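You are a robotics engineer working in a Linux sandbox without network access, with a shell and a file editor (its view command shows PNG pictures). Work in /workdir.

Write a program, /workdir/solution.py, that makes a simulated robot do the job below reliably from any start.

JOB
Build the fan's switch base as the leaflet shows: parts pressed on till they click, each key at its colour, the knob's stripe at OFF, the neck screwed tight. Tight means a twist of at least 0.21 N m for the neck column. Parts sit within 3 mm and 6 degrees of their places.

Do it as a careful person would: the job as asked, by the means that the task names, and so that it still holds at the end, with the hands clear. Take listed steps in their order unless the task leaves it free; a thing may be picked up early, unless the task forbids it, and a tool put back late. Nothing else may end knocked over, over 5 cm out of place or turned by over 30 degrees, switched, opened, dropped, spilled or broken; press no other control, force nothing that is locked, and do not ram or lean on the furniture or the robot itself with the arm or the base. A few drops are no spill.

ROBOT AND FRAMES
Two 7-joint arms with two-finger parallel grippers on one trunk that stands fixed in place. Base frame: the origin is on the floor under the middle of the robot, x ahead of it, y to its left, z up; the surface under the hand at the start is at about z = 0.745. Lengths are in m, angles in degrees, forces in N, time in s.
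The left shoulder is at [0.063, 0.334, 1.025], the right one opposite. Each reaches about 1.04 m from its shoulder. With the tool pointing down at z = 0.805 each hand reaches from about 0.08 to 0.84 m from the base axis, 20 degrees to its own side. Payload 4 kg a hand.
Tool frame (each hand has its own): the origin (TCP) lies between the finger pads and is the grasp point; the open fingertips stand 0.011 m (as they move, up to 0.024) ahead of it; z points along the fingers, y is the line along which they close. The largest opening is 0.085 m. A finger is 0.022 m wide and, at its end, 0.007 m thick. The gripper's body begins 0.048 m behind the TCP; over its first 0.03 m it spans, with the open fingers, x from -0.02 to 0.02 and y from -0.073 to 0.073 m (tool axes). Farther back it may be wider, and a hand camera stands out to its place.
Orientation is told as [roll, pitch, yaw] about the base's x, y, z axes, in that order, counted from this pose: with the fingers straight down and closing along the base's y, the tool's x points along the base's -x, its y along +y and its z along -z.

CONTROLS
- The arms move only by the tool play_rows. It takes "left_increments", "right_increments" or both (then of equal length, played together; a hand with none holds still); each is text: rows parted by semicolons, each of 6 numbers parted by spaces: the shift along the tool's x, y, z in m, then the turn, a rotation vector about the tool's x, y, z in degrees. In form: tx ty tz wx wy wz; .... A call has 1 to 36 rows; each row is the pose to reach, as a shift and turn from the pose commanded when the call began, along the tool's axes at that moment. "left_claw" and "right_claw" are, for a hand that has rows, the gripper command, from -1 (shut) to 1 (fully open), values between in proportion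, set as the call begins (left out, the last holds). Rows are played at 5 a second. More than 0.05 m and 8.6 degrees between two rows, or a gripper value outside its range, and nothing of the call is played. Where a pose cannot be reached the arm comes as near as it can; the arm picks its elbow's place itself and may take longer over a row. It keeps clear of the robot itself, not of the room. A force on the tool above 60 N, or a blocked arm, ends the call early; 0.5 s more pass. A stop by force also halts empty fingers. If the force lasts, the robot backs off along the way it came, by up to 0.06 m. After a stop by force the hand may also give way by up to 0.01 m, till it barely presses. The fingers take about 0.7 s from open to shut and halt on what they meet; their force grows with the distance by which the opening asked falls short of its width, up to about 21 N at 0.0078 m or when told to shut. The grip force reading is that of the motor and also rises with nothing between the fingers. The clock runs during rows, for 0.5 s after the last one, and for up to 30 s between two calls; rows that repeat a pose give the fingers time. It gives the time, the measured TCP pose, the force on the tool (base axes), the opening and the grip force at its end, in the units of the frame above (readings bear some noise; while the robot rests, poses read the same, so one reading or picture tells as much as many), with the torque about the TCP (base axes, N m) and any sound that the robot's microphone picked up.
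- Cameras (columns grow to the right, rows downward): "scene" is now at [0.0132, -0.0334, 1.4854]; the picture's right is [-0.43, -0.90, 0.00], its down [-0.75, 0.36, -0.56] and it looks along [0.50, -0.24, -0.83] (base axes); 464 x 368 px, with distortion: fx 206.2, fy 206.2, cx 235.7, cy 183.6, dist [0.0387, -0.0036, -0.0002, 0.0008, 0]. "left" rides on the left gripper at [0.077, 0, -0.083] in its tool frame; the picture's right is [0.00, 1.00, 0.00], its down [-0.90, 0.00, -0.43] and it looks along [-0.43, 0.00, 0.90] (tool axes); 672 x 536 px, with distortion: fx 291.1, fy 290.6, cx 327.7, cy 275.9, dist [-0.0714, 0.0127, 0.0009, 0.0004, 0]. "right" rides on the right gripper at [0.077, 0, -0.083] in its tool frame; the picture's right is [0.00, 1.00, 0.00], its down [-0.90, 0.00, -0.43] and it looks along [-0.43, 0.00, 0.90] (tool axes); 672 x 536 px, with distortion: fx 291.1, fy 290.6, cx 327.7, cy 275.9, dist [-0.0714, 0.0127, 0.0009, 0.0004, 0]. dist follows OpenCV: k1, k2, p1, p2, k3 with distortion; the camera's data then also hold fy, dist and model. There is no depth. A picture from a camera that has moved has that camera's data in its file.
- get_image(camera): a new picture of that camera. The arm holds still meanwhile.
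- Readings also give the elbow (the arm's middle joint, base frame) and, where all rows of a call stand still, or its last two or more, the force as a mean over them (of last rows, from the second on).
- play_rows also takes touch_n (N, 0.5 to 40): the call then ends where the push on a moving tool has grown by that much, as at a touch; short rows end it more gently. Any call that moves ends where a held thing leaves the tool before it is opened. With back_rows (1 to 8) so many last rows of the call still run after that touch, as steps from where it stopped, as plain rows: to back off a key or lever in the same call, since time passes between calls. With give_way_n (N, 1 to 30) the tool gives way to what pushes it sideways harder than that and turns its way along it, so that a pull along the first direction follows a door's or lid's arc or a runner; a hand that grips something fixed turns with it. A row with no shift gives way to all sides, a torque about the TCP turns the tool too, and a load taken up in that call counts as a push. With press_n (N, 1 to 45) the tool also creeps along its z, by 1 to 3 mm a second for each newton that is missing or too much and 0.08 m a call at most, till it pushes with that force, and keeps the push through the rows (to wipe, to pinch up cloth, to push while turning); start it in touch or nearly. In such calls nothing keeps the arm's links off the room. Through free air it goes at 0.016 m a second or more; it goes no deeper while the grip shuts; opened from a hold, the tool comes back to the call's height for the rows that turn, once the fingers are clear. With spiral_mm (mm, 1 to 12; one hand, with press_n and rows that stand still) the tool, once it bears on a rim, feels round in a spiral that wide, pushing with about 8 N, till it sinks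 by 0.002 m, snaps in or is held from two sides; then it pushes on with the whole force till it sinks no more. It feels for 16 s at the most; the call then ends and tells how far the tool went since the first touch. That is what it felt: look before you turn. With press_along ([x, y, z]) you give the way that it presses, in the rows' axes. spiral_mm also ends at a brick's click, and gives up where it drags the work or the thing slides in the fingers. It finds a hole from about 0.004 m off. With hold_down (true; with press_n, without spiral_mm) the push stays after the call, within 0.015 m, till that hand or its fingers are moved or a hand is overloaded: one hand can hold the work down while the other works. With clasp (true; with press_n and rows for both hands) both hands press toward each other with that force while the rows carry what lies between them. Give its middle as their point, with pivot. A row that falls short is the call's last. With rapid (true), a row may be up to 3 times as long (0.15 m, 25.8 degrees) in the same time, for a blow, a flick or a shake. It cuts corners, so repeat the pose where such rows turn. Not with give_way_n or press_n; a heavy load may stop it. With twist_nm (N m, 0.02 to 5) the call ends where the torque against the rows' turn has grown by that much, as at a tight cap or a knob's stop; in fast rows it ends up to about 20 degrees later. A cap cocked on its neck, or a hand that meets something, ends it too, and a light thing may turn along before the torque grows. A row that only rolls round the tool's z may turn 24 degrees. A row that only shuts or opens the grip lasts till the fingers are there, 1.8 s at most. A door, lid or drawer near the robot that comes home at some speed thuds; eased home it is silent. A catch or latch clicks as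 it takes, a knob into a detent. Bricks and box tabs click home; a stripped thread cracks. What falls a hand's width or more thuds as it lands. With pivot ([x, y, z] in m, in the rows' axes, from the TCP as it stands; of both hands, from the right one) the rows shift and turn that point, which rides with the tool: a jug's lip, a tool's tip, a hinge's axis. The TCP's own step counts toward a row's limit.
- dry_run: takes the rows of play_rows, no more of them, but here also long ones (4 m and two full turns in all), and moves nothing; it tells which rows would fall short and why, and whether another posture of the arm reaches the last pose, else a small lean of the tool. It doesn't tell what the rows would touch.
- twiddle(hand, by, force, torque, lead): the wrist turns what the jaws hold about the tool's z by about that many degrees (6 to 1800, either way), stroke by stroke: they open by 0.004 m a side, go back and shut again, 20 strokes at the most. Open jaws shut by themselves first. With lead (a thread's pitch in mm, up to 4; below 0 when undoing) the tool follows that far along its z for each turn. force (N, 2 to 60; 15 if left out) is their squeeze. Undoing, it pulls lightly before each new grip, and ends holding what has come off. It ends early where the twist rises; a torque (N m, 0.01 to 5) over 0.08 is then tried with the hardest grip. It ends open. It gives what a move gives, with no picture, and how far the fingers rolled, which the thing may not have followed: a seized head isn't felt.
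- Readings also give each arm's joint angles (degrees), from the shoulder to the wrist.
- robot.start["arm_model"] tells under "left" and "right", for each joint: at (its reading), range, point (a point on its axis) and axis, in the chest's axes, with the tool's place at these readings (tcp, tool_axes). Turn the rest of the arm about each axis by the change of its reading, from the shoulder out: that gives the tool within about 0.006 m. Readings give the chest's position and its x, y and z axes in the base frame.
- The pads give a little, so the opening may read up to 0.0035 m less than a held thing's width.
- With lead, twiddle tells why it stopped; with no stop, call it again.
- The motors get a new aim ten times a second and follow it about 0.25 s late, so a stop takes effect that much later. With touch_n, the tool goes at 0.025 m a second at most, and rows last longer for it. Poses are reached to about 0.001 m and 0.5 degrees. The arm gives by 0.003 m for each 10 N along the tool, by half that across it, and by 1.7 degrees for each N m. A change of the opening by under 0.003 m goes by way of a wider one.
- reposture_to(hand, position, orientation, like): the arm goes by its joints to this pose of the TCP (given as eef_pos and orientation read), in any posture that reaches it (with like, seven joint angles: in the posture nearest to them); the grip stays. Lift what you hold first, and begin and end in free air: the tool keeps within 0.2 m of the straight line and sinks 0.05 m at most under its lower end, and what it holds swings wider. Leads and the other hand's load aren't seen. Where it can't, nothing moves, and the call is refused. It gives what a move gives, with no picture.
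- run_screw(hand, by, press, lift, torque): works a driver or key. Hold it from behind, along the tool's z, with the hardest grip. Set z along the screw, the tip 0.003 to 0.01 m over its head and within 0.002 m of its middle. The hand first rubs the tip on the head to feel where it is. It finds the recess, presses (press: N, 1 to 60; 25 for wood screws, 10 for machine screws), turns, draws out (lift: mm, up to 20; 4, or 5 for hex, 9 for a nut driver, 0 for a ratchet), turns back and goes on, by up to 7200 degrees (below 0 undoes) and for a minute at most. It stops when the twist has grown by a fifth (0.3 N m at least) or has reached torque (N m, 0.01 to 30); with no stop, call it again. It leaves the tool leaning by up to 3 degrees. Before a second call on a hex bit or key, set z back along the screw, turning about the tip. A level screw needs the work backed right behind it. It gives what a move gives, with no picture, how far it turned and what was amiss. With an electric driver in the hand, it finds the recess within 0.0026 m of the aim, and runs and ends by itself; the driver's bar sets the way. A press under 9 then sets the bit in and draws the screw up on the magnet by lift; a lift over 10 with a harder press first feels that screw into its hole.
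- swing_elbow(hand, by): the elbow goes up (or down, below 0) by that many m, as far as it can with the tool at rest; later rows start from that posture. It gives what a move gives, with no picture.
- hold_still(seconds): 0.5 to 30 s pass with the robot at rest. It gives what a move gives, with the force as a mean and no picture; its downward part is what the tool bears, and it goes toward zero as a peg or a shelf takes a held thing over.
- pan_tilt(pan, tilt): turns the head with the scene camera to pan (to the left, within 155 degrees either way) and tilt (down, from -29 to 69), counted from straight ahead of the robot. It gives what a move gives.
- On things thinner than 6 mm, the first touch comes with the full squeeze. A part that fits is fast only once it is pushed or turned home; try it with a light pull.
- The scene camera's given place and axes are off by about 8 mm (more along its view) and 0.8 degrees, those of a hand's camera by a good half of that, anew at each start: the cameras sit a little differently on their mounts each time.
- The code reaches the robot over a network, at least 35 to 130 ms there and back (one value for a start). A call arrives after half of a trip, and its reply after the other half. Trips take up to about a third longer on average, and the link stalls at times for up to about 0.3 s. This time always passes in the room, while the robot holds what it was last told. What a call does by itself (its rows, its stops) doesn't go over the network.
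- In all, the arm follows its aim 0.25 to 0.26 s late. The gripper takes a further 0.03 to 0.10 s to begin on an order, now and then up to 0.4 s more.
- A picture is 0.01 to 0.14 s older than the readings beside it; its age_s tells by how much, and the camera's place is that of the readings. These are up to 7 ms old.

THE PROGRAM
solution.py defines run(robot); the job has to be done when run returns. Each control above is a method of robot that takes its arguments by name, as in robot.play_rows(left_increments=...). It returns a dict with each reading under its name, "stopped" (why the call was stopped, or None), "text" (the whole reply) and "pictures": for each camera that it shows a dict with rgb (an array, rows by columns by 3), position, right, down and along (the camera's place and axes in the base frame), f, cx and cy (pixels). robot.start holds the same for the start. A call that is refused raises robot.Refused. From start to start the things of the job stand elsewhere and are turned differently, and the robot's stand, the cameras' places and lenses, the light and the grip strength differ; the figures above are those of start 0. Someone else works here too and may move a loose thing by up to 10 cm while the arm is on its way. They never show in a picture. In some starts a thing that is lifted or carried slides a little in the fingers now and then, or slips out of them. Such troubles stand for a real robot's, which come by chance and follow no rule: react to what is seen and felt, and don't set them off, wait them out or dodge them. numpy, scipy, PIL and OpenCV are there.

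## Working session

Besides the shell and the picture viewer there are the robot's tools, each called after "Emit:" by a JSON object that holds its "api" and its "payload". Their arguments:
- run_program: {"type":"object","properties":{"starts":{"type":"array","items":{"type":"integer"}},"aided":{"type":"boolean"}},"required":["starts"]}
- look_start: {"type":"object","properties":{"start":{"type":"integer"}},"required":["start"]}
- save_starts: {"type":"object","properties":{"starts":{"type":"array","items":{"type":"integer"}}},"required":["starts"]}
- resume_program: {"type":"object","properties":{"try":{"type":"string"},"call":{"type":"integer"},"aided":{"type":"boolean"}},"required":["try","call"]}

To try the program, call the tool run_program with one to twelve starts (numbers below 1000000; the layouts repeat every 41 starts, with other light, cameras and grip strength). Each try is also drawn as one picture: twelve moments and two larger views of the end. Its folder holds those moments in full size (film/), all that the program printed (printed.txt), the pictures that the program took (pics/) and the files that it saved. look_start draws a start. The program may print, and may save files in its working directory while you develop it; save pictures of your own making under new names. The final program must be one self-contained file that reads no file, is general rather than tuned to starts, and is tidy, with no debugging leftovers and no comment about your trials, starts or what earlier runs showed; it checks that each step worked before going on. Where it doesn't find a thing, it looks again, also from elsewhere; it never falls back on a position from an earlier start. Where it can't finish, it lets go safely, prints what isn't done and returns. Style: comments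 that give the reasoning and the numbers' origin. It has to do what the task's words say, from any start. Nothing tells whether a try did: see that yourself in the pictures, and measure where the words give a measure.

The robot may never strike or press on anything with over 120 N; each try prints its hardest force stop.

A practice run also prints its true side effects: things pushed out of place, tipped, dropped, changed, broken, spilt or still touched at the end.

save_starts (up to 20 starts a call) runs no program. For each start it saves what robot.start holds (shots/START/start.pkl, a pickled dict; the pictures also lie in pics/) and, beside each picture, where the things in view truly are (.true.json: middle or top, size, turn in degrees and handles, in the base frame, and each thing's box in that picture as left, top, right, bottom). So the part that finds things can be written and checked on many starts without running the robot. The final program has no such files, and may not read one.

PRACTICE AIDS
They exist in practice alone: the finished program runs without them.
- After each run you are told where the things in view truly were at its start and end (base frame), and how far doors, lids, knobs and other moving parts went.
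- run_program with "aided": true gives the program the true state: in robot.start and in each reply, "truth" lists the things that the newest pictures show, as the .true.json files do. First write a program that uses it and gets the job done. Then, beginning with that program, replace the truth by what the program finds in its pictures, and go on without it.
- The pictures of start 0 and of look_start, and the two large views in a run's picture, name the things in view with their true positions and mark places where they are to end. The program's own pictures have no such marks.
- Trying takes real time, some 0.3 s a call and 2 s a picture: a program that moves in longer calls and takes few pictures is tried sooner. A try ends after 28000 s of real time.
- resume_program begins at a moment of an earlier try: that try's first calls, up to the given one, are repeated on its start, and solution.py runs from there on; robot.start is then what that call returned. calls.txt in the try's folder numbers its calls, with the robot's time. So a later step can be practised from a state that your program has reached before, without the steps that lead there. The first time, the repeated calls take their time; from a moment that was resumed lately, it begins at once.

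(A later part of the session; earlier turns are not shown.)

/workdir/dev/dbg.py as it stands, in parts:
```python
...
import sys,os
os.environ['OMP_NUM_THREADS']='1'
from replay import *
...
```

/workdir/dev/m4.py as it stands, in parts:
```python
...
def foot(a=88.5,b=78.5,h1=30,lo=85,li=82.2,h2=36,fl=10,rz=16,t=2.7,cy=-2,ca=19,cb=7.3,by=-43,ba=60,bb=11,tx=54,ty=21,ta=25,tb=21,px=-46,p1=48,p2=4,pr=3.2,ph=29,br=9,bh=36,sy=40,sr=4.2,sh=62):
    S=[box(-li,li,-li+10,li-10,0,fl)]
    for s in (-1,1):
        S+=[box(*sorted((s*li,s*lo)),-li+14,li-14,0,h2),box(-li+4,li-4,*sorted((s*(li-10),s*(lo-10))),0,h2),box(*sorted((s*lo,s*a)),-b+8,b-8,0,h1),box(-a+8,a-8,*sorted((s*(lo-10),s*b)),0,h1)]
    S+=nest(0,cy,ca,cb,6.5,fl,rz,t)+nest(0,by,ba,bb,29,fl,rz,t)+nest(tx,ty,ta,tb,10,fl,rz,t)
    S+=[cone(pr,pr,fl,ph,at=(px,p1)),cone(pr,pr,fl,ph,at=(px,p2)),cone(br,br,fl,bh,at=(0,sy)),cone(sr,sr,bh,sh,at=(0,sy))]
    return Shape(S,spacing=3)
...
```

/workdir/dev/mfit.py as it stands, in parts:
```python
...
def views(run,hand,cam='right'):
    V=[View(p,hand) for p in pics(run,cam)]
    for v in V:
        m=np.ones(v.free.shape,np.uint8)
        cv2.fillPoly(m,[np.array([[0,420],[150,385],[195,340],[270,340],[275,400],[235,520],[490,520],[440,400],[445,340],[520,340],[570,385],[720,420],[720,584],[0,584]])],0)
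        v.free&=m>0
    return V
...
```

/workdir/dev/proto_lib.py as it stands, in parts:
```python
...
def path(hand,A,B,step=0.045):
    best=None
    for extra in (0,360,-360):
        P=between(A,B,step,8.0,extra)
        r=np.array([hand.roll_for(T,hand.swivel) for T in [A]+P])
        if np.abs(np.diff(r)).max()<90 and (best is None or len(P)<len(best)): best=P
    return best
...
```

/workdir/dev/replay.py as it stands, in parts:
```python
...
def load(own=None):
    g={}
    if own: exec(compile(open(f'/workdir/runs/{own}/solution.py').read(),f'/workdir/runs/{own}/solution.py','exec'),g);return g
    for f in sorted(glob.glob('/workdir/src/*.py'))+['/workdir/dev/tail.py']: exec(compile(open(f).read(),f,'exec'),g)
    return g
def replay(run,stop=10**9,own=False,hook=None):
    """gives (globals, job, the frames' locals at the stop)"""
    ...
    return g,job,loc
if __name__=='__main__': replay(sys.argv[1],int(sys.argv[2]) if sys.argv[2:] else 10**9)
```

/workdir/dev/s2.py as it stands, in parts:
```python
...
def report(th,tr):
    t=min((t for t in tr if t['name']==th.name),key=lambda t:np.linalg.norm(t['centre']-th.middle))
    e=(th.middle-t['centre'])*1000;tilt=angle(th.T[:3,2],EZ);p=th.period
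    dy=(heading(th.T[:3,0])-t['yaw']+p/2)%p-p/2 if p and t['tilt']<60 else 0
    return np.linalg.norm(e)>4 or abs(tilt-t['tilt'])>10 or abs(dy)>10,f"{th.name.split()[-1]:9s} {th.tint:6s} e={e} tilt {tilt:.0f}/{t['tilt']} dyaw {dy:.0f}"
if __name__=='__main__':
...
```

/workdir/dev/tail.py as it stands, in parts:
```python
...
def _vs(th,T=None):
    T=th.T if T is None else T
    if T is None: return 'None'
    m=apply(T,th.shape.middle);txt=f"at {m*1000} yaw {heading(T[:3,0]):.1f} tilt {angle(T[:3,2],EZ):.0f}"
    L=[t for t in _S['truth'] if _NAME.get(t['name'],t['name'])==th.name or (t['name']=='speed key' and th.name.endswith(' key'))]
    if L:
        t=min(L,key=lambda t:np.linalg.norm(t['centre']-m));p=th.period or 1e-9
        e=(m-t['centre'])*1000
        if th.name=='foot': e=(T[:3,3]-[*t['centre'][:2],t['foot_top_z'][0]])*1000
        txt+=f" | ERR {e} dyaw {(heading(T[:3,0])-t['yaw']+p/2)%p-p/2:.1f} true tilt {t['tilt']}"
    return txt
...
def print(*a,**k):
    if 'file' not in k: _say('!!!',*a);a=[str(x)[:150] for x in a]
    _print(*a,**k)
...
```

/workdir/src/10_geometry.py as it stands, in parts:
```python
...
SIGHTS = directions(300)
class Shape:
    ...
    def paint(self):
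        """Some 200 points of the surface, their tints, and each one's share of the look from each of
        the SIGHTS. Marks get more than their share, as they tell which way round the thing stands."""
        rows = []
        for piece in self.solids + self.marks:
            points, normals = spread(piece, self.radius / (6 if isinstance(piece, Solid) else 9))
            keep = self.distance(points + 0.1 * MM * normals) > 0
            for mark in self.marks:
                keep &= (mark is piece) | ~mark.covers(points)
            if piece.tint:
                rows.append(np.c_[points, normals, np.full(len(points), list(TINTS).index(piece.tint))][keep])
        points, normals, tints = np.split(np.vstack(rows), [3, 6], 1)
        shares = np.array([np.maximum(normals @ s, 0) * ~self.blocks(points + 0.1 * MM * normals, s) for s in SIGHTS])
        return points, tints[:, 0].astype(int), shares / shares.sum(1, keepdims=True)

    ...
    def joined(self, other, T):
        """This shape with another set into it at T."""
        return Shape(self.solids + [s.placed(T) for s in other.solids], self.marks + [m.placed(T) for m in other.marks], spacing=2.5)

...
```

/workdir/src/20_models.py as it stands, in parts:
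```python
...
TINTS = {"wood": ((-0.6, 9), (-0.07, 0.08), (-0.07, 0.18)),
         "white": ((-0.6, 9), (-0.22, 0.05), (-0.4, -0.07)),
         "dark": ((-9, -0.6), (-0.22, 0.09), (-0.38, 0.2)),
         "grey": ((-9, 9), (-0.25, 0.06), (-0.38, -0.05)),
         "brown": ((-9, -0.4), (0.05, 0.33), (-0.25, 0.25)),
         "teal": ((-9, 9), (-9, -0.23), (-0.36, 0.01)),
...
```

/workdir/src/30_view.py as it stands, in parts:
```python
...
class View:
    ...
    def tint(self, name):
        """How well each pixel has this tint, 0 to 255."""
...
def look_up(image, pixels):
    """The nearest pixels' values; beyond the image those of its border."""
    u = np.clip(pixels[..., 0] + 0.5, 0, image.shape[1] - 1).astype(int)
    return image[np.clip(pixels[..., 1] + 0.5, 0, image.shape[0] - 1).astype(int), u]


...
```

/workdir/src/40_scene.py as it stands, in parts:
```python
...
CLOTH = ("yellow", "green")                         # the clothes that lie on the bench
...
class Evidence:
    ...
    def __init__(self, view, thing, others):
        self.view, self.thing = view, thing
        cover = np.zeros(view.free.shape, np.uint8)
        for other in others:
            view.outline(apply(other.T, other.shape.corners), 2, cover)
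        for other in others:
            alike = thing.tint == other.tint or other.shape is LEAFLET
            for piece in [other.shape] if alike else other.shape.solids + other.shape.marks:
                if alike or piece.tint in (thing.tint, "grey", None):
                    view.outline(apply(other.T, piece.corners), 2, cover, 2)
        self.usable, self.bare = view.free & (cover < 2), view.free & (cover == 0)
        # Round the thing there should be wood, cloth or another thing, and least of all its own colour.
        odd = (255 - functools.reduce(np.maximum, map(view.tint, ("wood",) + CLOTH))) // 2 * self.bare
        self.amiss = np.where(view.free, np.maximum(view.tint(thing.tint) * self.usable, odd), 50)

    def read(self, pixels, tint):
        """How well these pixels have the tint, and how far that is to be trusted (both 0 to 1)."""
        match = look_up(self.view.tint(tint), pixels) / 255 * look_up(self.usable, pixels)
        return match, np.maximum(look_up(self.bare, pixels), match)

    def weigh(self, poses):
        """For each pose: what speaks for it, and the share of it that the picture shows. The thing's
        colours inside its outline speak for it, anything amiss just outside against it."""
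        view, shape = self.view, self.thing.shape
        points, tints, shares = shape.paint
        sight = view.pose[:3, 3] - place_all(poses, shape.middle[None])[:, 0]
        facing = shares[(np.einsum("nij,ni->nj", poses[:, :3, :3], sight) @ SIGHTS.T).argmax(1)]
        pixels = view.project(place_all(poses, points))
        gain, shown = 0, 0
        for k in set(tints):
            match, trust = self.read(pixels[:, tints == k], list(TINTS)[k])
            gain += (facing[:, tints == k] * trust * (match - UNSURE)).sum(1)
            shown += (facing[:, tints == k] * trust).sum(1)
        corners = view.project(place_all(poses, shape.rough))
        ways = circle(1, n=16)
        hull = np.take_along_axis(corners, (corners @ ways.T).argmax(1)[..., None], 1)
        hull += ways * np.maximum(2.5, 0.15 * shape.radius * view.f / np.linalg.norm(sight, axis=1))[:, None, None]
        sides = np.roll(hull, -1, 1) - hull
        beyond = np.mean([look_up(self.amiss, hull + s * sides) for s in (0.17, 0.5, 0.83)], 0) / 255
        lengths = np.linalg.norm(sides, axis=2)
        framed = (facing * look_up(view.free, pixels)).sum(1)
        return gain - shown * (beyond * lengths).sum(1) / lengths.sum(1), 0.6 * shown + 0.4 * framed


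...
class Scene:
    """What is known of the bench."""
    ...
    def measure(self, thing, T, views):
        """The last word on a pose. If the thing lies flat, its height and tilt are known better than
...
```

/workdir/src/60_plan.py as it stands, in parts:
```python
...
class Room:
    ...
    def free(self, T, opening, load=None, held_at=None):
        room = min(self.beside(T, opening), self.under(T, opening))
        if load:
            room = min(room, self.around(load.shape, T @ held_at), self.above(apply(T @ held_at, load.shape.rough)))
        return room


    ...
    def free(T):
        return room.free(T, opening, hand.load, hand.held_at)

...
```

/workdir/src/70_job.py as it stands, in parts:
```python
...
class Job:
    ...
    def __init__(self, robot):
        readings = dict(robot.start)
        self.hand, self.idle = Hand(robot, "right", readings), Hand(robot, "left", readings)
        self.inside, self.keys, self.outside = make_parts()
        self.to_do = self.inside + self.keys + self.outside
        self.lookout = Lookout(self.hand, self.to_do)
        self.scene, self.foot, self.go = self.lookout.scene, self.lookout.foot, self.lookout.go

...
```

View /tmp/a.png

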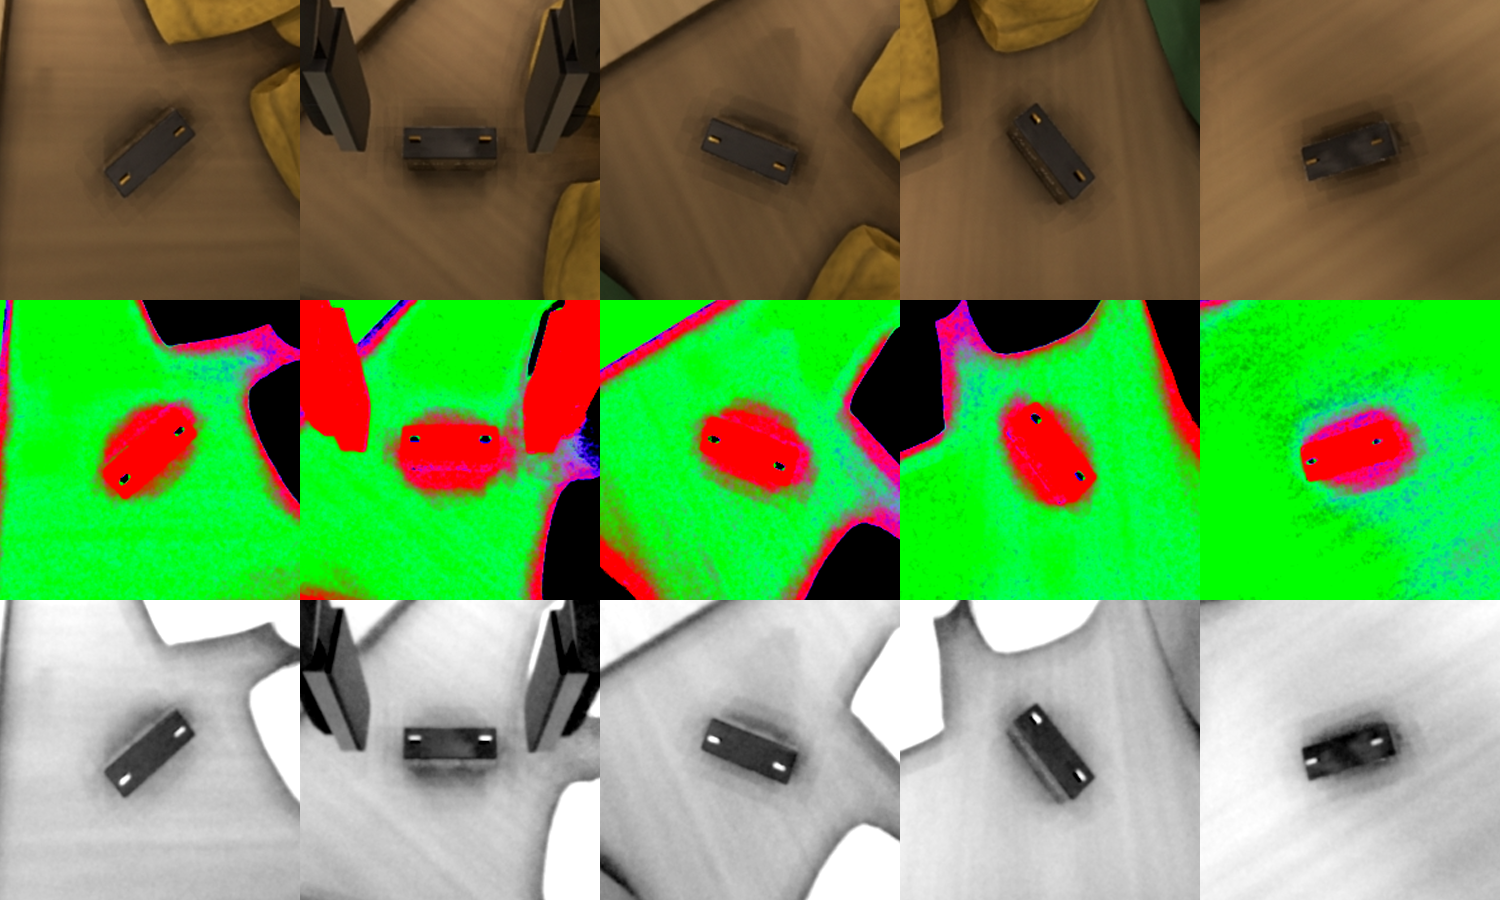

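```bash
cd /workdir; cat > dev/cases.py <<'EOF'
# python cases.py get RUN...   : pull every Scene.search call out of a run (replayed with its own code)
# python cases.py test [RUN...] [name=part] : run them through the current src
import sys,os,pickle,time,glob
os.environ['OMP_NUM_THREADS']='1'
from replay import *
D='/workdir/dev/cases/';os.makedirs(D,exist_ok=True)
def get(run):
    C=[];P=[]
    def hook(g):
        vi=g['View'].__init__
        def init(s,p,h): vi(s,p,h);s.pic={k:v for k,v in p.items() if k!='rgb'}
        g['View'].__init__=init
        f=g['Hand'].picture
        def picture(s):
            v=f(s);v.i=len(P);P.append(dict(pic=v.pic,free=np.packbits(v.free),past=np.packbits(v.past_fingers),truth=g['_S']['truth'],call=g['_S']['n'],tool=s.pose,width=s.width,load=s.load and s.load.name,held=s.held_at));return v
        g['Hand'].picture=picture
        se=g['Scene'].search
        def search(s,th,views,near=None,within=0.0,*a,**k):
            r=se(s,th,views,near,within,*a,**k);h=views[0].hand
            C.append(dict(name=th.name,views=[v.i for v in views],near=near,within=within,T={t.name:t.T for t in s.things},fitted=list(F),board=s.board,mount=h.mount_error.copy(),wood=h.wood,old=r));return r
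        g['Scene'].search=search
        ad=g['Lookout'].add_to_foot
        def add(s,p,seat): F.append((p.name,seat));ad(s,p,seat)
        g['Lookout'].add_to_foot=add
    F=[];replay(run,own=True,hook=hook);pickle.dump((C,P),open(D+run+'.pkl','wb'))
class H: pass
class Set:
    def __init__(s,g,run): s.g=g;s.C,s.P=pickle.load(open(D+run+'.pkl','rb'));s.h=H();s.V={};s.feet={0:g['FOOT']}
    def view(s,i):
        if i not in s.V:
            p=s.P[i];v=s.g['View'](dict(p['pic'],rgb=cv2.imread(p['pic']['file'])[...,::-1]),s.h)
            v.free,v.past_fingers=(np.unpackbits(p[k])[:v.free.size].reshape(v.free.shape)>0 for k in ('free','past'));s.V[i]=v
            for k in list(s.V)[:-14]: del s.V[k]
        return s.V[i]
    def setup(s,c):
        g=s.g;s.h.mount_error=c['mount'];s.h.wood=c['wood'];parts={p.name:p for p in sum(g['make_parts'](),[])}
        n=len(c['fitted'])
        for k in range(1,n+1):
            if k not in s.feet: nm,seat=c['fitted'][k-1];s.feet[k]=s.feet[k-1].joined(parts[nm].shape,seat)
        parts['foot']=g['Thing']('foot',s.feet[n]);parts['leaflet']=g['Thing']('leaflet',g['LEAFLET'])
        if any(f[0]=='panel' for f in c['fitted']): parts['foot'].tint='white'
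        for k,T in c['T'].items(): parts[k].T=T
        S=g['Scene']([parts[k] for k in c['T']]);S.board=c['board'];return S,parts[c['name']],[s.view(i) for i in c['views']]
def error(g,th,T,truth):
    if T is None: return True,'None'
    L=[t for t in truth if g['_NAME'].get(t['name'],t['name'])==th.name or (t['name']=='speed key' and th.name.endswith(' key'))]
    if not L: return False,'no truth'
    m=g['apply'](T,th.shape.middle);t=min(L,key=lambda t:np.linalg.norm(t['centre']-m));e=(m-t['centre'])*1000;p=th.period;tilt=g['angle'](T[:3,2],g['EZ'])
    dy=(g['heading'](T[:3,0])-t['yaw']+p/2)%p-p/2 if p and t['tilt']<60 else 0
    return np.linalg.norm(e)>2.5 or abs(tilt-t['tilt'])>8 or abs(dy)>4,f"e={e} tilt {tilt:.0f}/{t['tilt']} dyaw {dy:.0f}"
def test(run,g,only=None):
    s=Set(g,run);sc={}
    for k,c in enumerate(s.C):
        if c['name']=='foot' or (only and only not in c['name']): continue
        S,th,V=s.setup(c);T,m=S.search(th,V,c['near'],c['within'])
        if T is not None and c['near'] is not None: T=S.measure(th,T,V)
        truth=sum([s.P[i]['truth'] for i in (c['views'] if c['near'] is None else c['views'][-1:])],[])
        bad,txt=error(g,th,T,truth);sc.setdefault(c['name'],[]).append(m)
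        if bad or m<0.65: print(f"  {run} #{k} {c['name']} pics {c['views'][-3:]} w={c['within']} {m:.2f} (was {c['old'][1]:.2f}) {txt}",'BAD' if bad else '')
    print(run,' '.join(f"{k[:6]} {np.min(v):.2f}/{np.mean(v):.2f}" for k,v in sc.items()),flush=True)
if __name__=='__main__':
    A=[a for a in sys.argv[2:] if '=' not in a];only=next((a[5:] for a in sys.argv if a.startswith('name=')),None)
    if sys.argv[1]=='get':
        for r in A: get(r)
    else:
        g=load();g['_S']['f']=open('/dev/null','w')
        for r in A or sorted(os.path.basename(f)[:-4] for f in glob.glob(D+'*.pkl')): test(r,g,only)
EOF
cd dev; (python cases.py get 019_start39 019_start37 >/dev/null &  python cases.py get 019_start33 > /dev/null; wait); ls -la cases
python - <<'EOF'
import re
p='/workdir/src/20_models.py';s=open(p).read()
s=s.replace('''         "dark": ((-9, -0.6), (-0.22, 0.09), (-0.38, 0.2)),
''','''         "shade": ((-9, -0.3), (-0.12, 0.09), (-0.15, 0.2)),
         "dark": ((-9, -0.45), (-0.24, 0.02), (-0.42, -0.08)),
''')
open(p,'w').write(s)
p='/workdir/src/10_geometry.py';s=open(p).read()
s=s.replace('''        """Some 200 points of the surface, their tints, and each one's share of the look from each of
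        the SIGHTS.''','''        """Some 200 points of the surface, their normals and tints, and each one's share of the look from each of
        the SIGHTS.''')
s=s.replace("return points, tints[:, 0].astype(int), shares","return points, normals, tints[:, 0].astype(int), shares")
open(p,'w').write(s)
p='/workdir/src/40_scene.py';s=open(p).read()
s=s.replace('map(view.tint, ("wood",) + CLOTH)','map(view.tint, ("wood", "shade") + CLOTH)')
s=s.replace("points, tints, shares = shape.paint","points, normals, tints, shares = shape.paint")
s=s.replace('''        gain, shown = 0, 0
        for k in set(tints):
            match, trust = self.read(pixels[:, tints == k], list(TINTS)[k])
''','''        # An upright face mirrors the bench, and may look just like the shadow at its foot.
        mirrors = (poses[:, 2, :3] @ normals.T < 0.5) * look_up(view.tint("shade"), pixels) / 255
        gain, shown = 0, 0
        for k in set(tints):
            match, trust = self.read(pixels[:, tints == k], list(TINTS)[k])
            match = np.maximum(match, 0.7 * mirrors[:, tints == k] * (self.thing.tint in ("dark", "brown")) * (trust == 1))
''')
open(p,'w').write(s)
EOF
(python cases.py test 019_start39 019_start37 > /tmp/o1 &  python cases.py test 019_start33 > /tmp/o2; wait); cat /tmp/o1 /tmp/o2
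```

```text
total 16420
drwxr-xr-x 2 agent agent    4096 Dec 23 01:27 .
drwxr-xr-x 3 agent agent    4096 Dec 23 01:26 ..
-rw-r--r-- 1 agent agent 7410828 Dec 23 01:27 019_start33.pkl
-rw-r--r-- 1 agent agent 5674036 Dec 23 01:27 019_start37.pkl
-rw-r--r-- 1 agent agent 3713488 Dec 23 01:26 019_start39.pkl
  019_start39 #1 panel pics [7, 8, 9] w=0.0 0.79 (was 0.80) e=[ 0.1 -3.5  0.8] tilt 1/0 dyaw 0 BAD
  019_start39 #6 capacitor pics [7, 8, 9] w=0.0 0.64 (was 0.72) e=[  64.8 -194.7    3.3] tilt 89/0 dyaw -46 BAD
  019_start39 #12 lens pics [7, 8, 9] w=0.0 0.88 (was 0.87) e=[ 1.  -1.2 -1. ] tilt 89/0 dyaw 0 BAD
  019_start39 #29 capacitor pics [27] w=0.012 0.88 (was 0.72) e=[0.9 0.8 0. ] tilt 0/180 dyaw 0 BAD
  019_start39 #30 capacitor pics [27, 28] w=0.012 0.88 (was 0.70) e=[-0.1 -1.5  0. ] tilt 0/180 dyaw 0 BAD
  019_start39 #31 capacitor pics [27, 28, 29] w=0.012 0.86 (was 0.75) e=[ 0.2 -0.5  4.2] tilt 1/180 dyaw 0 BAD
019_start39 panel 0.79/0.79 switch 0.82/0.82 neck 0.84/0.84 weight 0.86/0.90 timer 0.78/0.78 capaci 0.64/0.82 red ke 0.82/0.82 white  0.85/0.85 yellow 0.94/0.94 blue k 0.84/0.84 knob 0.82/0.82 lens 0.88/0.88
019_start37 panel 0.76/0.76 switch 0.81/0.81 neck 0.81/0.81 weight 0.86/0.90 timer 0.77/0.77 capaci 0.69/0.76 red ke 0.86/0.86 white  0.75/0.75 yellow 0.87/0.87 blue k 0.82/0.82 knob 0.83/0.83 lens 0.91/0.91
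  019_start33 #6 capacitor pics [7, 8, 9] w=0.0 0.70 (was 0.72) e=[288.6 488.1 -14.7] tilt 88/0 dyaw 4 BAD
  019_start33 #19 capacitor pics [17] w=0.13 0.78 (was 0.64) e=[-2.1  0.  -2.6] tilt 1/0 dyaw 0 BAD
  019_start33 #22 capacitor pics [19] w=0.13 0.81 (was 0.52) e=[-1.6 -0.1 -2.6] tilt 1/0 dyaw -0 BAD
  019_start33 #23 capacitor pics [23, 24, 25] w=0.0 0.71 (was 0.69) e=[289.6 489.5 -14.6] tilt 89/0 dyaw 10 BAD
  019_start33 #26 capacitor pics [28] w=0.012 0.78 (was 0.78) e=[ 2.7 -1.7 -0. ] tilt 0/0 dyaw 0 BAD
  019_start33 #28 switch block pics [32] w=0.012 0.59 (was 0.55) e=[-10.7 -26.7   0.5] tilt 0/0 dyaw 5 BAD
  019_start33 #29 switch block pics [32] w=0.13 0.66 (was 0.65) e=[-19.6 -51.4   0.5] tilt 0/0 dyaw 3 BAD
  019_start33 #46 red key pics [67] w=0.012 0.82 (was 0.82) e=[ 16.1  -1.2 -40.7] tilt 90/0 dyaw -90 BAD
019_start33 panel 0.78/0.82 switch 0.59/0.75 neck 0.82/0.84 weight 0.88/0.91 timer 0.73/0.81 capaci 0.70/0.78 red ke 0.82/0.89 white  0.84/0.90 yellow 0.83/0.89 blue k 0.84/0.84 knob 0.82/0.82 lens 0.91/0.91
```

```bash
cd /workdir; sed -n '36,400p' runs/019_start33/steps.txt | grep -v "picture" | sed 's/ q6,7=[^ ]*//; s/true tilt/tt/; s/play_ //' | cut -c1-190 | head -150
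```

```text
 22    36 bearings mount [-1.5 -3.6 -0.7] [-0.9 -0.4  0. ] wood [145. 123.  87.] foot at [ 613.1 -280.1  785. ] yaw -90.0 tilt 0 | ERR [ 0.1 -0.1 -0. ] dyaw 0.0 tt 0 leaflet True cloth 850 b
 22    36 === weight
 22    36  -- take
 23    59   x8 {'claw': 1.0} p=[ 466.3 -302.3  839.4] F=[-0.1  0.2  1.1] w=85.1 sw=14  
 24    59     search weight n=1 w=0.012 -> 0.80 at [ 483.2 -231.9  764.7] yaw 177.0 tilt 1 | ERR [-0.8  0.1 -0.3] dyaw 3.0 tt 0
 24    59    spot weight same=True at [ 484.6 -232.1  764.8] yaw 173.7 tilt 0 | ERR [ 0.6 -0.1 -0.2] dyaw -0.3 tt 0
 24    59    grasp SEAT w=36 open=52 lean=0 skew=0 cost=1.6 tip=[ 0.  0. 12.] room=6.8
 25    62   x5 {'claw': 0.22352941176470598} p=[ 485.2 -231.1  818.5] F=[ 0.1 -0.2  0.3] w=52.3 sw=13  
 26    62     search weight n=2 w=0.012 -> 0.84 at [ 484.4 -232.   764.9] yaw 173.9 tilt 1 | ERR [ 0.4 -0.  -0.1] dyaw -0.1 tt 0
 26    62    spot weight same=True at [ 484.3 -232.1  764.9] yaw 173.8 tilt 0 | ERR [ 0.3 -0.1 -0.1] dyaw -0.2 tt 0
 27    64   x8 {'touch_n': 4} p=[ 484.  -232.   789.7] F=[-0.4  0.  -0.2] w=52.2 sw=13  
 28    66   x1 {'claw': -1.0} p=[ 484.5 -232.4  790.1] F=[ 1.3  0.2 -0.2] w=35.9 sw=13  
 29    68   x4  p=[ 485.3 -231.9  814.2] F=[-0.4 -0.1  0.4] w=0.0 sw=13 stopped in row 4 (right hand): the held thing left the tool; the commanded pose is now the measured one 
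 29    68 !!! weight: it slipped out of the fingers
 29    68  -- back_off
 30    70   x5  p=[ 484.6 -232.   853.9] F=[-0.2 -0.3  1.2] w=0.0 sw=13  
 30    70  -- take
 31    72   x5 {'claw': 1.0} p=[ 466.5 -301.2  864.5] F=[-1.  -0.9  0.8] w=85.2 sw=14  
 32    72     search weight n=1 w=0.012 -> 0.87 at [ 484.2 -232.   764.5] yaw -7.0 tilt 1 | ERR [ 0.2  0.  -0.5] dyaw 0.0 tt 0
 32    72    spot weight same=False at [ 484.2 -232.1  764.8] yaw 173.0 tilt 0 | ERR [ 0.2 -0.1 -0.2] dyaw -0.0 tt 0
 32    72    grasp SEAT w=36 open=52 lean=0 skew=0 cost=1.6 tip=[ 0.  0. 12.] room=7.1
 33    74   x5 {'claw': 0.22352941176470598} p=[ 483.9 -231.8  819.4] F=[ 0.4  0.3 -1.2] w=52.2 sw=12  
 34    74     search weight n=2 w=0.012 -> 0.88 at [ 483.9 -232.   764.8] yaw -7.1 tilt 1 | ERR [-0.1 -0.  -0.2] dyaw -0.1 tt 0
 34    74    spot weight same=True at [ 483.9 -232.1  764.8] yaw 172.9 tilt 0 | ERR [-0.1 -0.1 -0.2] dyaw -0.1 tt 0
 35    76   x8 {'touch_n': 4} p=[ 483.5 -232.2  790.1] F=[ 0.3 -0.5  0.4] w=52.2 sw=12  
 36    78   x1 {'claw': -1.0} p=[ 483.9 -232.2  790.4] F=[ 0.5 -0.5  0.9] w=36.0 sw=12  
 37    79   x4  p=[ 484.6 -232.2  815.2] F=[ 0.1  0.2 -2.7] w=36.0 sw=12  
 37    79  -- seat
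 38    83   x17  p=[ 639.4 -234.1  829. ] F=[-0.3  0.1 -3.8] w=36.0 sw=-0  
 39    83    hold ok=True moved [0.1 0.  0.8] [0. 0. 0.] share 0.60 at [ 639.6 -234.1  803.5] yaw 90.1 tilt 0 | ERR [-0.4 -0.1 -0.5] dyaw 0.1 tt 0
 39    83    foot share 0.62 at [ 612.9 -280.3  785. ] yaw -90.0 tilt 0 | ERR [-0.1 -0.3 -0. ] dyaw -0.0 tt 0
 40    85   x4 {'touch_n': 2.5} p=[ 638.2 -235.   824.3] F=[ 0.7  0.  -4.3] w=36.0 sw=-1  
 41    88   x15 {'touch_n': 2.5} p=[ 638.6 -234.4  800.3] F=[-0.8  1.7 -2.6] w=36.0 sw=-0 TOUCH row 14 
 41    88    sink True off [-0.2 -0.  -0.1]
 41    88  -- finish
 42    90   x10 {'touch_n': 12} p=[ 638.6 -234.4  800.3] F=[-0.5 -0.6 -2. ] w=36.0 sw=-0 TOUCH row 7  
 42    90    push False
 43    91   x1 {'claw': -0.04705882352941193} p=[ 638.7 -234.4  800.5] F=[0.  0.4 0.6] w=40.2 sw=-0  
 44    93   x4  p=[ 638.5 -234.   831.1] F=[ 0.  -0.6  0.1] w=40.2 sw=0  
 45    93    foot share 0.66 at [ 612.8 -280.1  785. ] yaw -90.1 tilt 0 | ERR [-0.2 -0.1 -0. ] dyaw -0.1 tt 0
 45    93    inspect ok apart 0.5 at [ 639.2 -234.2  774.8] yaw 90.1 tilt 0 | ERR [ 0.2 -0.2 -0.2] dyaw 0.1 tt 0
 45    93 === capacitor
 45    93  -- take
 46    96   x8 {'claw': 1.0} p=[ 643.9 -273.1  831.7] F=[0.1 0.5 0.8] w=85.2 sw=-5  
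 47    96     search capacitor n=1 w=0.012 -> 0.63 at [ 719.3 -302.9  765.2] yaw 90.3 tilt 1 | ERR [ 0.3  0.1 -0.8] dyaw 1.3 tt 0
 47    96    spot capacitor same=False at [ 719.1 -303.   766. ] yaw -90.6 tilt 0 | ERR [ 0.1  0.  -0. ] dyaw 0.4 tt 0
 47    96    grasp UP w=36 open=52 lean=0 skew=0 cost=5.1 tip=[0.  0.  2.5] room=10.9
 48    99   x8 {'claw': 0.22352941176470598} p=[ 719.1 -303.7  810.1] F=[0.4 0.1 0.6] w=51.9 sw=-1  
 49    99     search capacitor n=2 w=0.012 -> 0.45 at [ 719.  -303.   766.4] yaw 90.1 tilt 0 | ERR [ 0.  -0.   0.4] dyaw 1.1 tt 0
 49    99     search capacitor n=1 w=0.13 -> 0.64 at [ 713.5 -303.2  760.5] yaw 9.3 tilt 89 | ERR [-5.5 -0.2 -5.5] dyaw -79.7 tt 0
 49    99    spot capacitor same=False at [ 713.2 -303.4  760.5] yaw -174.9 tilt 90 | ERR [-5.8 -0.4 -5.5] dyaw -83.9 tt 0
 49    99 !!! capacitor: it is no longer where it was
 49    99  -- back_off
 50   102   x5  p=[ 718.7 -302.8  851.2] F=[-0.3  0.   0.1] w=51.9 sw=-0  
 50   102  -- take
 51   104   x7 {'claw': 1.0} p=[ 641.1 -274.9  831.8] F=[ 0.  -0.8  0.3] w=85.3 sw=-5  
 52   104     search capacitor n=1 w=0.012 -> 0.78 at [ 720.5 -303.5  759.8] yaw 88.8 tilt 87 | ERR [ 1.5 -0.5 -6.2] dyaw -0.2 tt 0
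 52   104    spot capacitor same=False at [ 720.6 -303.6  759.8] yaw -91.7 tilt 85 | ERR [ 1.6 -0.6 -6.2] dyaw -0.7 tt 0
 52   104    grasp LYING w=36 open=52 lean=90 skew=0 cost=15.5 tip=[0.  2.  9.5] room=7.0
 53   106   x7 {'claw': 0.22352941176470598} p=[ 716.  -301.7  810.5] F=[0.4 0.3 0. ] w=52.0 sw=-0  
 54   106     search capacitor n=2 w=0.012 -> 0.45 at [ 719.2 -303.3  766.2] yaw 89.2 tilt 1 | ERR [ 0.2 -0.3  0.2] dyaw 0.2 tt 0
 54   106     search capacitor n=1 w=0.13 -> 0.52 at [ 709.4 -314.3  760.6] yaw 3.4 tilt 90 | ERR [ -9.6 -11.3  -5.4] dyaw -85.6 tt 0
 54   106    spot capacitor same=False None
 54   106 !!! capacitor: it is no longer where it was
 54   106  -- back_off
 55   108   x5  p=[ 715.9 -301.6  851. ] F=[-0.6 -1.  -0.2] w=52.0 sw=-1  
 55   108  -- take
 56   112   x13 {'claw': 1.0} p=[ 431.7 -533.8 1038.7] F=[-0.4 -0.4  0.7] w=85.1 sw=-3  
 58   114   x9 {'claw': 1.0} p=[ 477.  -274.9 1039.7] F=[ 0.   0.4 -0.4] w=85.1 sw=3  
 60   117   x9 {'claw': 1.0} p=[ 363.1  -41.6 1039.5] F=[ 0.1  0.4 -0.3] w=85.1 sw=9  
 62   119   x8 {'claw': 1.0} p=[ 590.7   21.  1017.2] F=[-0.1  0.4 -0.1] w=85.1 sw=10  
 64   122   x10 {'claw': 1.0} p=[ 693.6 -268.  1016.2] F=[0.3 0.4 0.6] w=85.1 sw=5  
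 66   125   x10 {'claw': 1.0} p=[ 651.2 -575.1 1017.9] F=[ 0.1  0.5 -0.2] w=85.1 sw=-0  
 67   125     search capacitor n=6 w=0 -> 0.69 at [ 719.1 -303.   762. ] yaw 88.7 tilt 90 | ERR [ 0.1 -0.  -4. ] dyaw -0.3 tt 0
 68   129   x11 {'claw': 1.0} p=[ 645.9 -270.5  830.7] F=[0.5 0.5 0.3] w=85.1 sw=-2  
 69   129     search capacitor n=1 w=0.012 -> 0.76 at [ 720.3 -303.5  759.8] yaw 89.0 tilt 87 | ERR [ 1.3 -0.5 -6.2] dyaw -0.0 tt 0
 69   129    spot capacitor same=False at [ 720.6 -303.6  759.5] yaw 87.7 tilt 85 | ERR [ 1.6 -0.6 -6.5] dyaw -1.3 tt 0
 69   129    grasp LYING w=36 open=52 lean=90 skew=0 cost=15.6 tip=[ 0.  -2.  11.5] room=8.0
 70   132   x8 {'claw': 0.22352941176470598} p=[ 717.8 -303.4  811.1] F=[-0.5  0.3 -1.2] w=52.3 sw=4  
 71   132     search capacitor n=2 w=0.012 -> 0.55 at [ 720.6 -303.4  759.6] yaw 88.1 tilt 86 | ERR [ 1.6 -0.4 -6.4] dyaw -0.9 tt 0
 71   132    spot capacitor same=True at [ 720.6 -303.4  759.7] yaw 87.9 tilt 85 | ERR [ 1.6 -0.4 -6.3] dyaw -1.1 tt 0
 72   134   x8 {'touch_n': 4} p=[ 718.3 -304.2  781.6] F=[ 0.7  0.  -0.4] w=52.3 sw=6  
 73   136   x1 {'claw': -1.0} p=[ 718.3 -304.2  781.7] F=[-0.2  0.8 -0.4] w=36.5 sw=6  
 74   137   x4  p=[ 718.5 -304.9  805.3] F=[-0.4  1.1 -0.7] w=36.5 sw=5  
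 74   137  -- put_down
 75   143   x22  p=[ 601.  -710.6  786.5] F=[-0.3  0.1 -0.2] w=36.5 sw=-21  
 76   145   x12 {'touch_n': 2} p=[ 600.8 -709.6  773.5] F=[0.4 0.9 0.2] w=36.5 sw=-21 TOUCH row 9  
 77   146   x1 {'claw': 0.18823529411764683} p=[ 600.8 -709.6  773.5] F=[ 0.2 -0.3 -0.6] w=50.5 sw=-21  
 78   148   x4  p=[ 600.4 -709.9  803.9] F=[ 0.4 -0.8 -0.9] w=50.5 sw=-20  
 78   148  -- take
 79   150   x5 {'claw': 1.0} p=[ 640.6 -662.   833.9] F=[-0.7 -0.6  0. ] w=84.8 sw=-25  
 80   152   swing x1 {'by': 0.2} p=[ 641.  -661.5  834.2] F=[ 0.7  0.  -0.7] w=84.8 sw=-11  
 81   152     search capacitor n=1 w=0.012 -> 0.78 at [ 602.6 -707.4  756.5] yaw 137.0 tilt 1 | ERR [ 0.6  0.6 -0.5] dyaw 1.0 tt 0
 81   152    spot capacitor same=False at [ 602.6 -707.6  755.8] yaw -43.9 tilt 2 | ERR [ 0.6  0.4 -1.2] dyaw 0.1 tt 0
 81   152    grasp SEAT w=13 open=29 lean=0 skew=0 cost=2.0 tip=[-2.   0.   8.5] room=30.0
 82   157   x16 {'claw': -0.3176470588235294} p=[ 599.3 -708.1  807.5] F=[-0.7 -0.3  0.9] w=28.9 sw=15  
 83   157     search capacitor n=2 w=0.012 -> 0.78 at [ 603.3 -707.8  758. ] yaw 138.1 tilt 3 | ERR [1.3 0.2 1. ] dyaw 2.1 tt 0
 83   157    spot capacitor same=True at [ 602.1 -707.7  757. ] yaw -44.1 tilt 0 | ERR [ 0.1  0.3 -0. ] dyaw -0.1 tt 0
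 84   159   x8 {'touch_n': 4} p=[ 600.8 -706.7  779.1] F=[-0.1  0.7  0. ] w=28.9 sw=14  
 85   160   x1 {'claw': -1.0} p=[ 600.8 -706.6  779. ] F=[ 0.2 -1.   0.5] w=13.2 sw=13  
 86   162   x4  p=[ 601.  -705.8  804.4] F=[-0.2  0.6 -1.1] w=13.2 sw=14  
 86   162  -- seat
 87   165   x14  p=[ 611.2 -278.1  814.3] F=[0.3 0.2 0.1] w=13.2 sw=3  
 88   165    hold ok=True moved [-0.3  0.   0.4] [0. 0. 0.] share 0.53 at [ 611.2 -279.8  792.3] yaw -90.1 tilt 0 | ERR [ 0.2  0.2 -0.7] dyaw -0.1 tt 0
 88   165    foot share 0.60 at [ 612.8 -280.   785. ] yaw -90.1 tilt 0 | ERR [-0.2  0.  -0. ] dyaw -0.1 tt 0
 89   167   x4 {'touch_n': 2.5} p=[ 611.3 -278.8  808.6] F=[0.6 0.7 0.1] w=13.2 sw=3  
 90   169   x9 {'touch_n': 2.5} p=[ 611.2 -277.8  805.2] F=[-0.7  0.6 -0.2] w=12.6 sw=3 TOUCH row 4  
 91   174   x4 {'press_n': 8, 'spiral_mm': 3} p=[ 611.  -278.   797.9] F=[-0.9  0.9 -0.5] w=12.6 sw=3 stopped in row 4 (right hand): it sank and bears again, or is held from two sides; the c
 91   174    sink True off [ 0.2  0.3 -0.1]
 91   174  -- finish
 91   174    push True
 92   175   x1 {'claw': -0.5976470588235294} p=[ 611.  -278.   797.9] F=[-0.4 -0.4 -0.2] w=16.9 sw=3  
 93   176   x4  p=[ 611.3 -278.3  828.3] F=[-0.5  0.4  0.8] w=16.9 sw=3  
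 94   176    foot share 0.64 at [ 612.6 -279.9  785. ] yaw -90.1 tilt 0 | ERR [-0.4  0.1 -0. ] dyaw -0.1 tt 0
 94   176    inspect ok apart 0.2 at [ 610.8 -279.7  776. ] yaw -90.0 tilt 0 | ERR [-0.2  0.3 -0. ] dyaw 0.0 tt 0
 94   176 === switch block
 94   176  -- take
 95   180   x12 {'claw': 1.0} p=[522.3 107.8 866.1] F=[-0.2  0.4 -0.9] w=85.1 sw=-1  
 96   180     search switch block n=1 w=0.012 -> 0.55 at [532.4  33.1 773.9] yaw -106.2 tilt 0 | ERR [ -9.6 -26.9  -0.1] dyaw 6.8 tt 0
 96   180     search switch block n=1 w=0.13 -> 0.65 at [522.4   8.7 774.9] yaw -109.6 tilt 1 | ERR [-19.6 -51.3   0.9] dyaw 3.4 tt 0
 96   180    spot switch block same=False at [522.4   8.6 774.5] yaw -109.7 tilt 0 | ERR [-19.6 -51.4   0.5] dyaw 3.3 tt 0
 97   182   x4 {'claw': 1.0} p=[502.1  57.2 864.8] F=[-0.3 -0.4 -0.2] w=85.1 sw=-1  
 98   182     search switch block n=1 w=0.012 -> 0.76 at [542.5  60.2 773.4] yaw -114.7 tilt 1 | ERR [ 0.5  0.2 -0.6] dyaw -1.7 tt 0
 98   182    spot switch block same=False at [541.5  60.  774.5] yaw -113.5 tilt 0 | ERR [-0.5  0.   0.5] dyaw -0.5 tt 0
 99   185   x8 {'claw': 1.0} p=[499.1  84.3 963.6] F=[0.2 0.3 0.1] w=85.1 sw=-1  
100   185     search switch block n=1 w=0.012 -> 0.72 at [543.4  59.4 773.9] yaw -115.8 tilt 1 | ERR [ 1.4 -0.6 -0.1] dyaw -2.8 tt 0
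100   185    spot switch block same=True at [542.6  59.7 774.5] yaw -114.9 tilt 0 | ERR [ 0.6 -0.3  0.5] dyaw -1.9 tt 0
101   187   x5 {'claw': 1.0} p=[521.4 109.8 866. ] F=[0.5 1.2 0.2] w=85.1 sw=-1  
102   187     search switch block n=1 w=0.012 -> 0.82 at [541.7  60.  774. ] yaw -113.8 tilt 2 | ERR [-0.3 -0.   0. ] dyaw -0.8 tt 0
102   187    spot switch block same=True at [541.6  59.9 774.5] yaw -113.4 tilt 0 | ERR [-0.4 -0.1  0.5] dyaw -0.4 tt 0
102   187    grasp SEAT w=20 open=36 lean=0 skew=0 cost=1.4 tip=[0. 0. 8.] room=30.0
103   189   x6 {'claw': -0.15294117647058825} p=[541.2  60.2 831.8] F=[-0.5 -0.1  0.5] w=36.1 sw=-4  
104   189     search switch block n=2 w=0.012 -> 0.78 at [541.6  60.1 774.2] yaw -114.0 tilt 2 | ERR [-0.4  0.1  0.2] dyaw -1.0 tt 0
104   189    spot switch block same=True at [541.5  60.  774.5] yaw -113.5 tilt 0 | ERR [-0.5 -0.   0.5] dyaw -0.5 tt 0
105   193   x12 {'touch_n': 4} p=[542.1  60.7 786.7] F=[ 0.2 -0.1 -0.3] w=36.1 sw=-3  
106   194   x1 {'claw': -1.0} p=[542.2  60.6 787.2] F=[-0.1  0.2  1.7] w=20.0 sw=-4  
107   195   x4  p=[542.7  60.2 811.3] F=[-0.5 -0.6 -0.2] w=20.0 sw=-3  
107   195  -- seat
108   199   x16  p=[ 570.2 -279.4  812.1] F=[-1.2  0.  -0.4] w=20.0 sw=2  
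109   199    hold ok=True moved [0.8 0.  0.3] [0. 0. 0.] share 0.50 at [ 570.2 -280.2  799.4] yaw -90.2 tilt 0 | ERR [ 0.2 -0.2  4.4] dyaw -0.2 tt 0
109   199    foot share 0.56 at [ 612.9 -279.8  785. ] yaw -89.9 tilt 0 | ERR [-0.1  0.2 -0. ] dyaw 0.1 tt 0
110   201   x4 {'touch_n': 2.5} p=[ 570.8 -279.   808.1] F=[ 0.4 -0.5 -0.3] w=20.0 sw=0  
111   203   x9 {'touch_n': 2.5} p=[ 571.1 -279.4  801.8] F=[ 1.2 -0.3 -2.5] w=20.0 sw=0 TOUCH row 5  {'heard': 'snap'}
111   203    sink True off [ 0.2 -0.4  4.6]
111   203  -- finish
111   203    push True
112   204   x1 {'claw': -0.3176470588235295} p=[ 571.2 -279.5  802.8] F=[ 0.5  1.2 -0.4] w=28.8 sw=-0  
113   206   x5  p=[ 570.3 -279.7  846.9] F=[-0.7  0.3 -0.1] w=28.8 sw=0  
114   206    foot share 0.67 at [ 613.  -279.9  785. ] yaw -90.0 tilt 0 | ERR [ 0.   0.1 -0. ] dyaw -0.0 tt 0
114   206    inspect ok apart 0.2 at [ 571.  -279.9  784.5] yaw -90.2 tilt 0 | ERR [ 0.   0.1 -0.5] dyaw -0.2 tt 0
```

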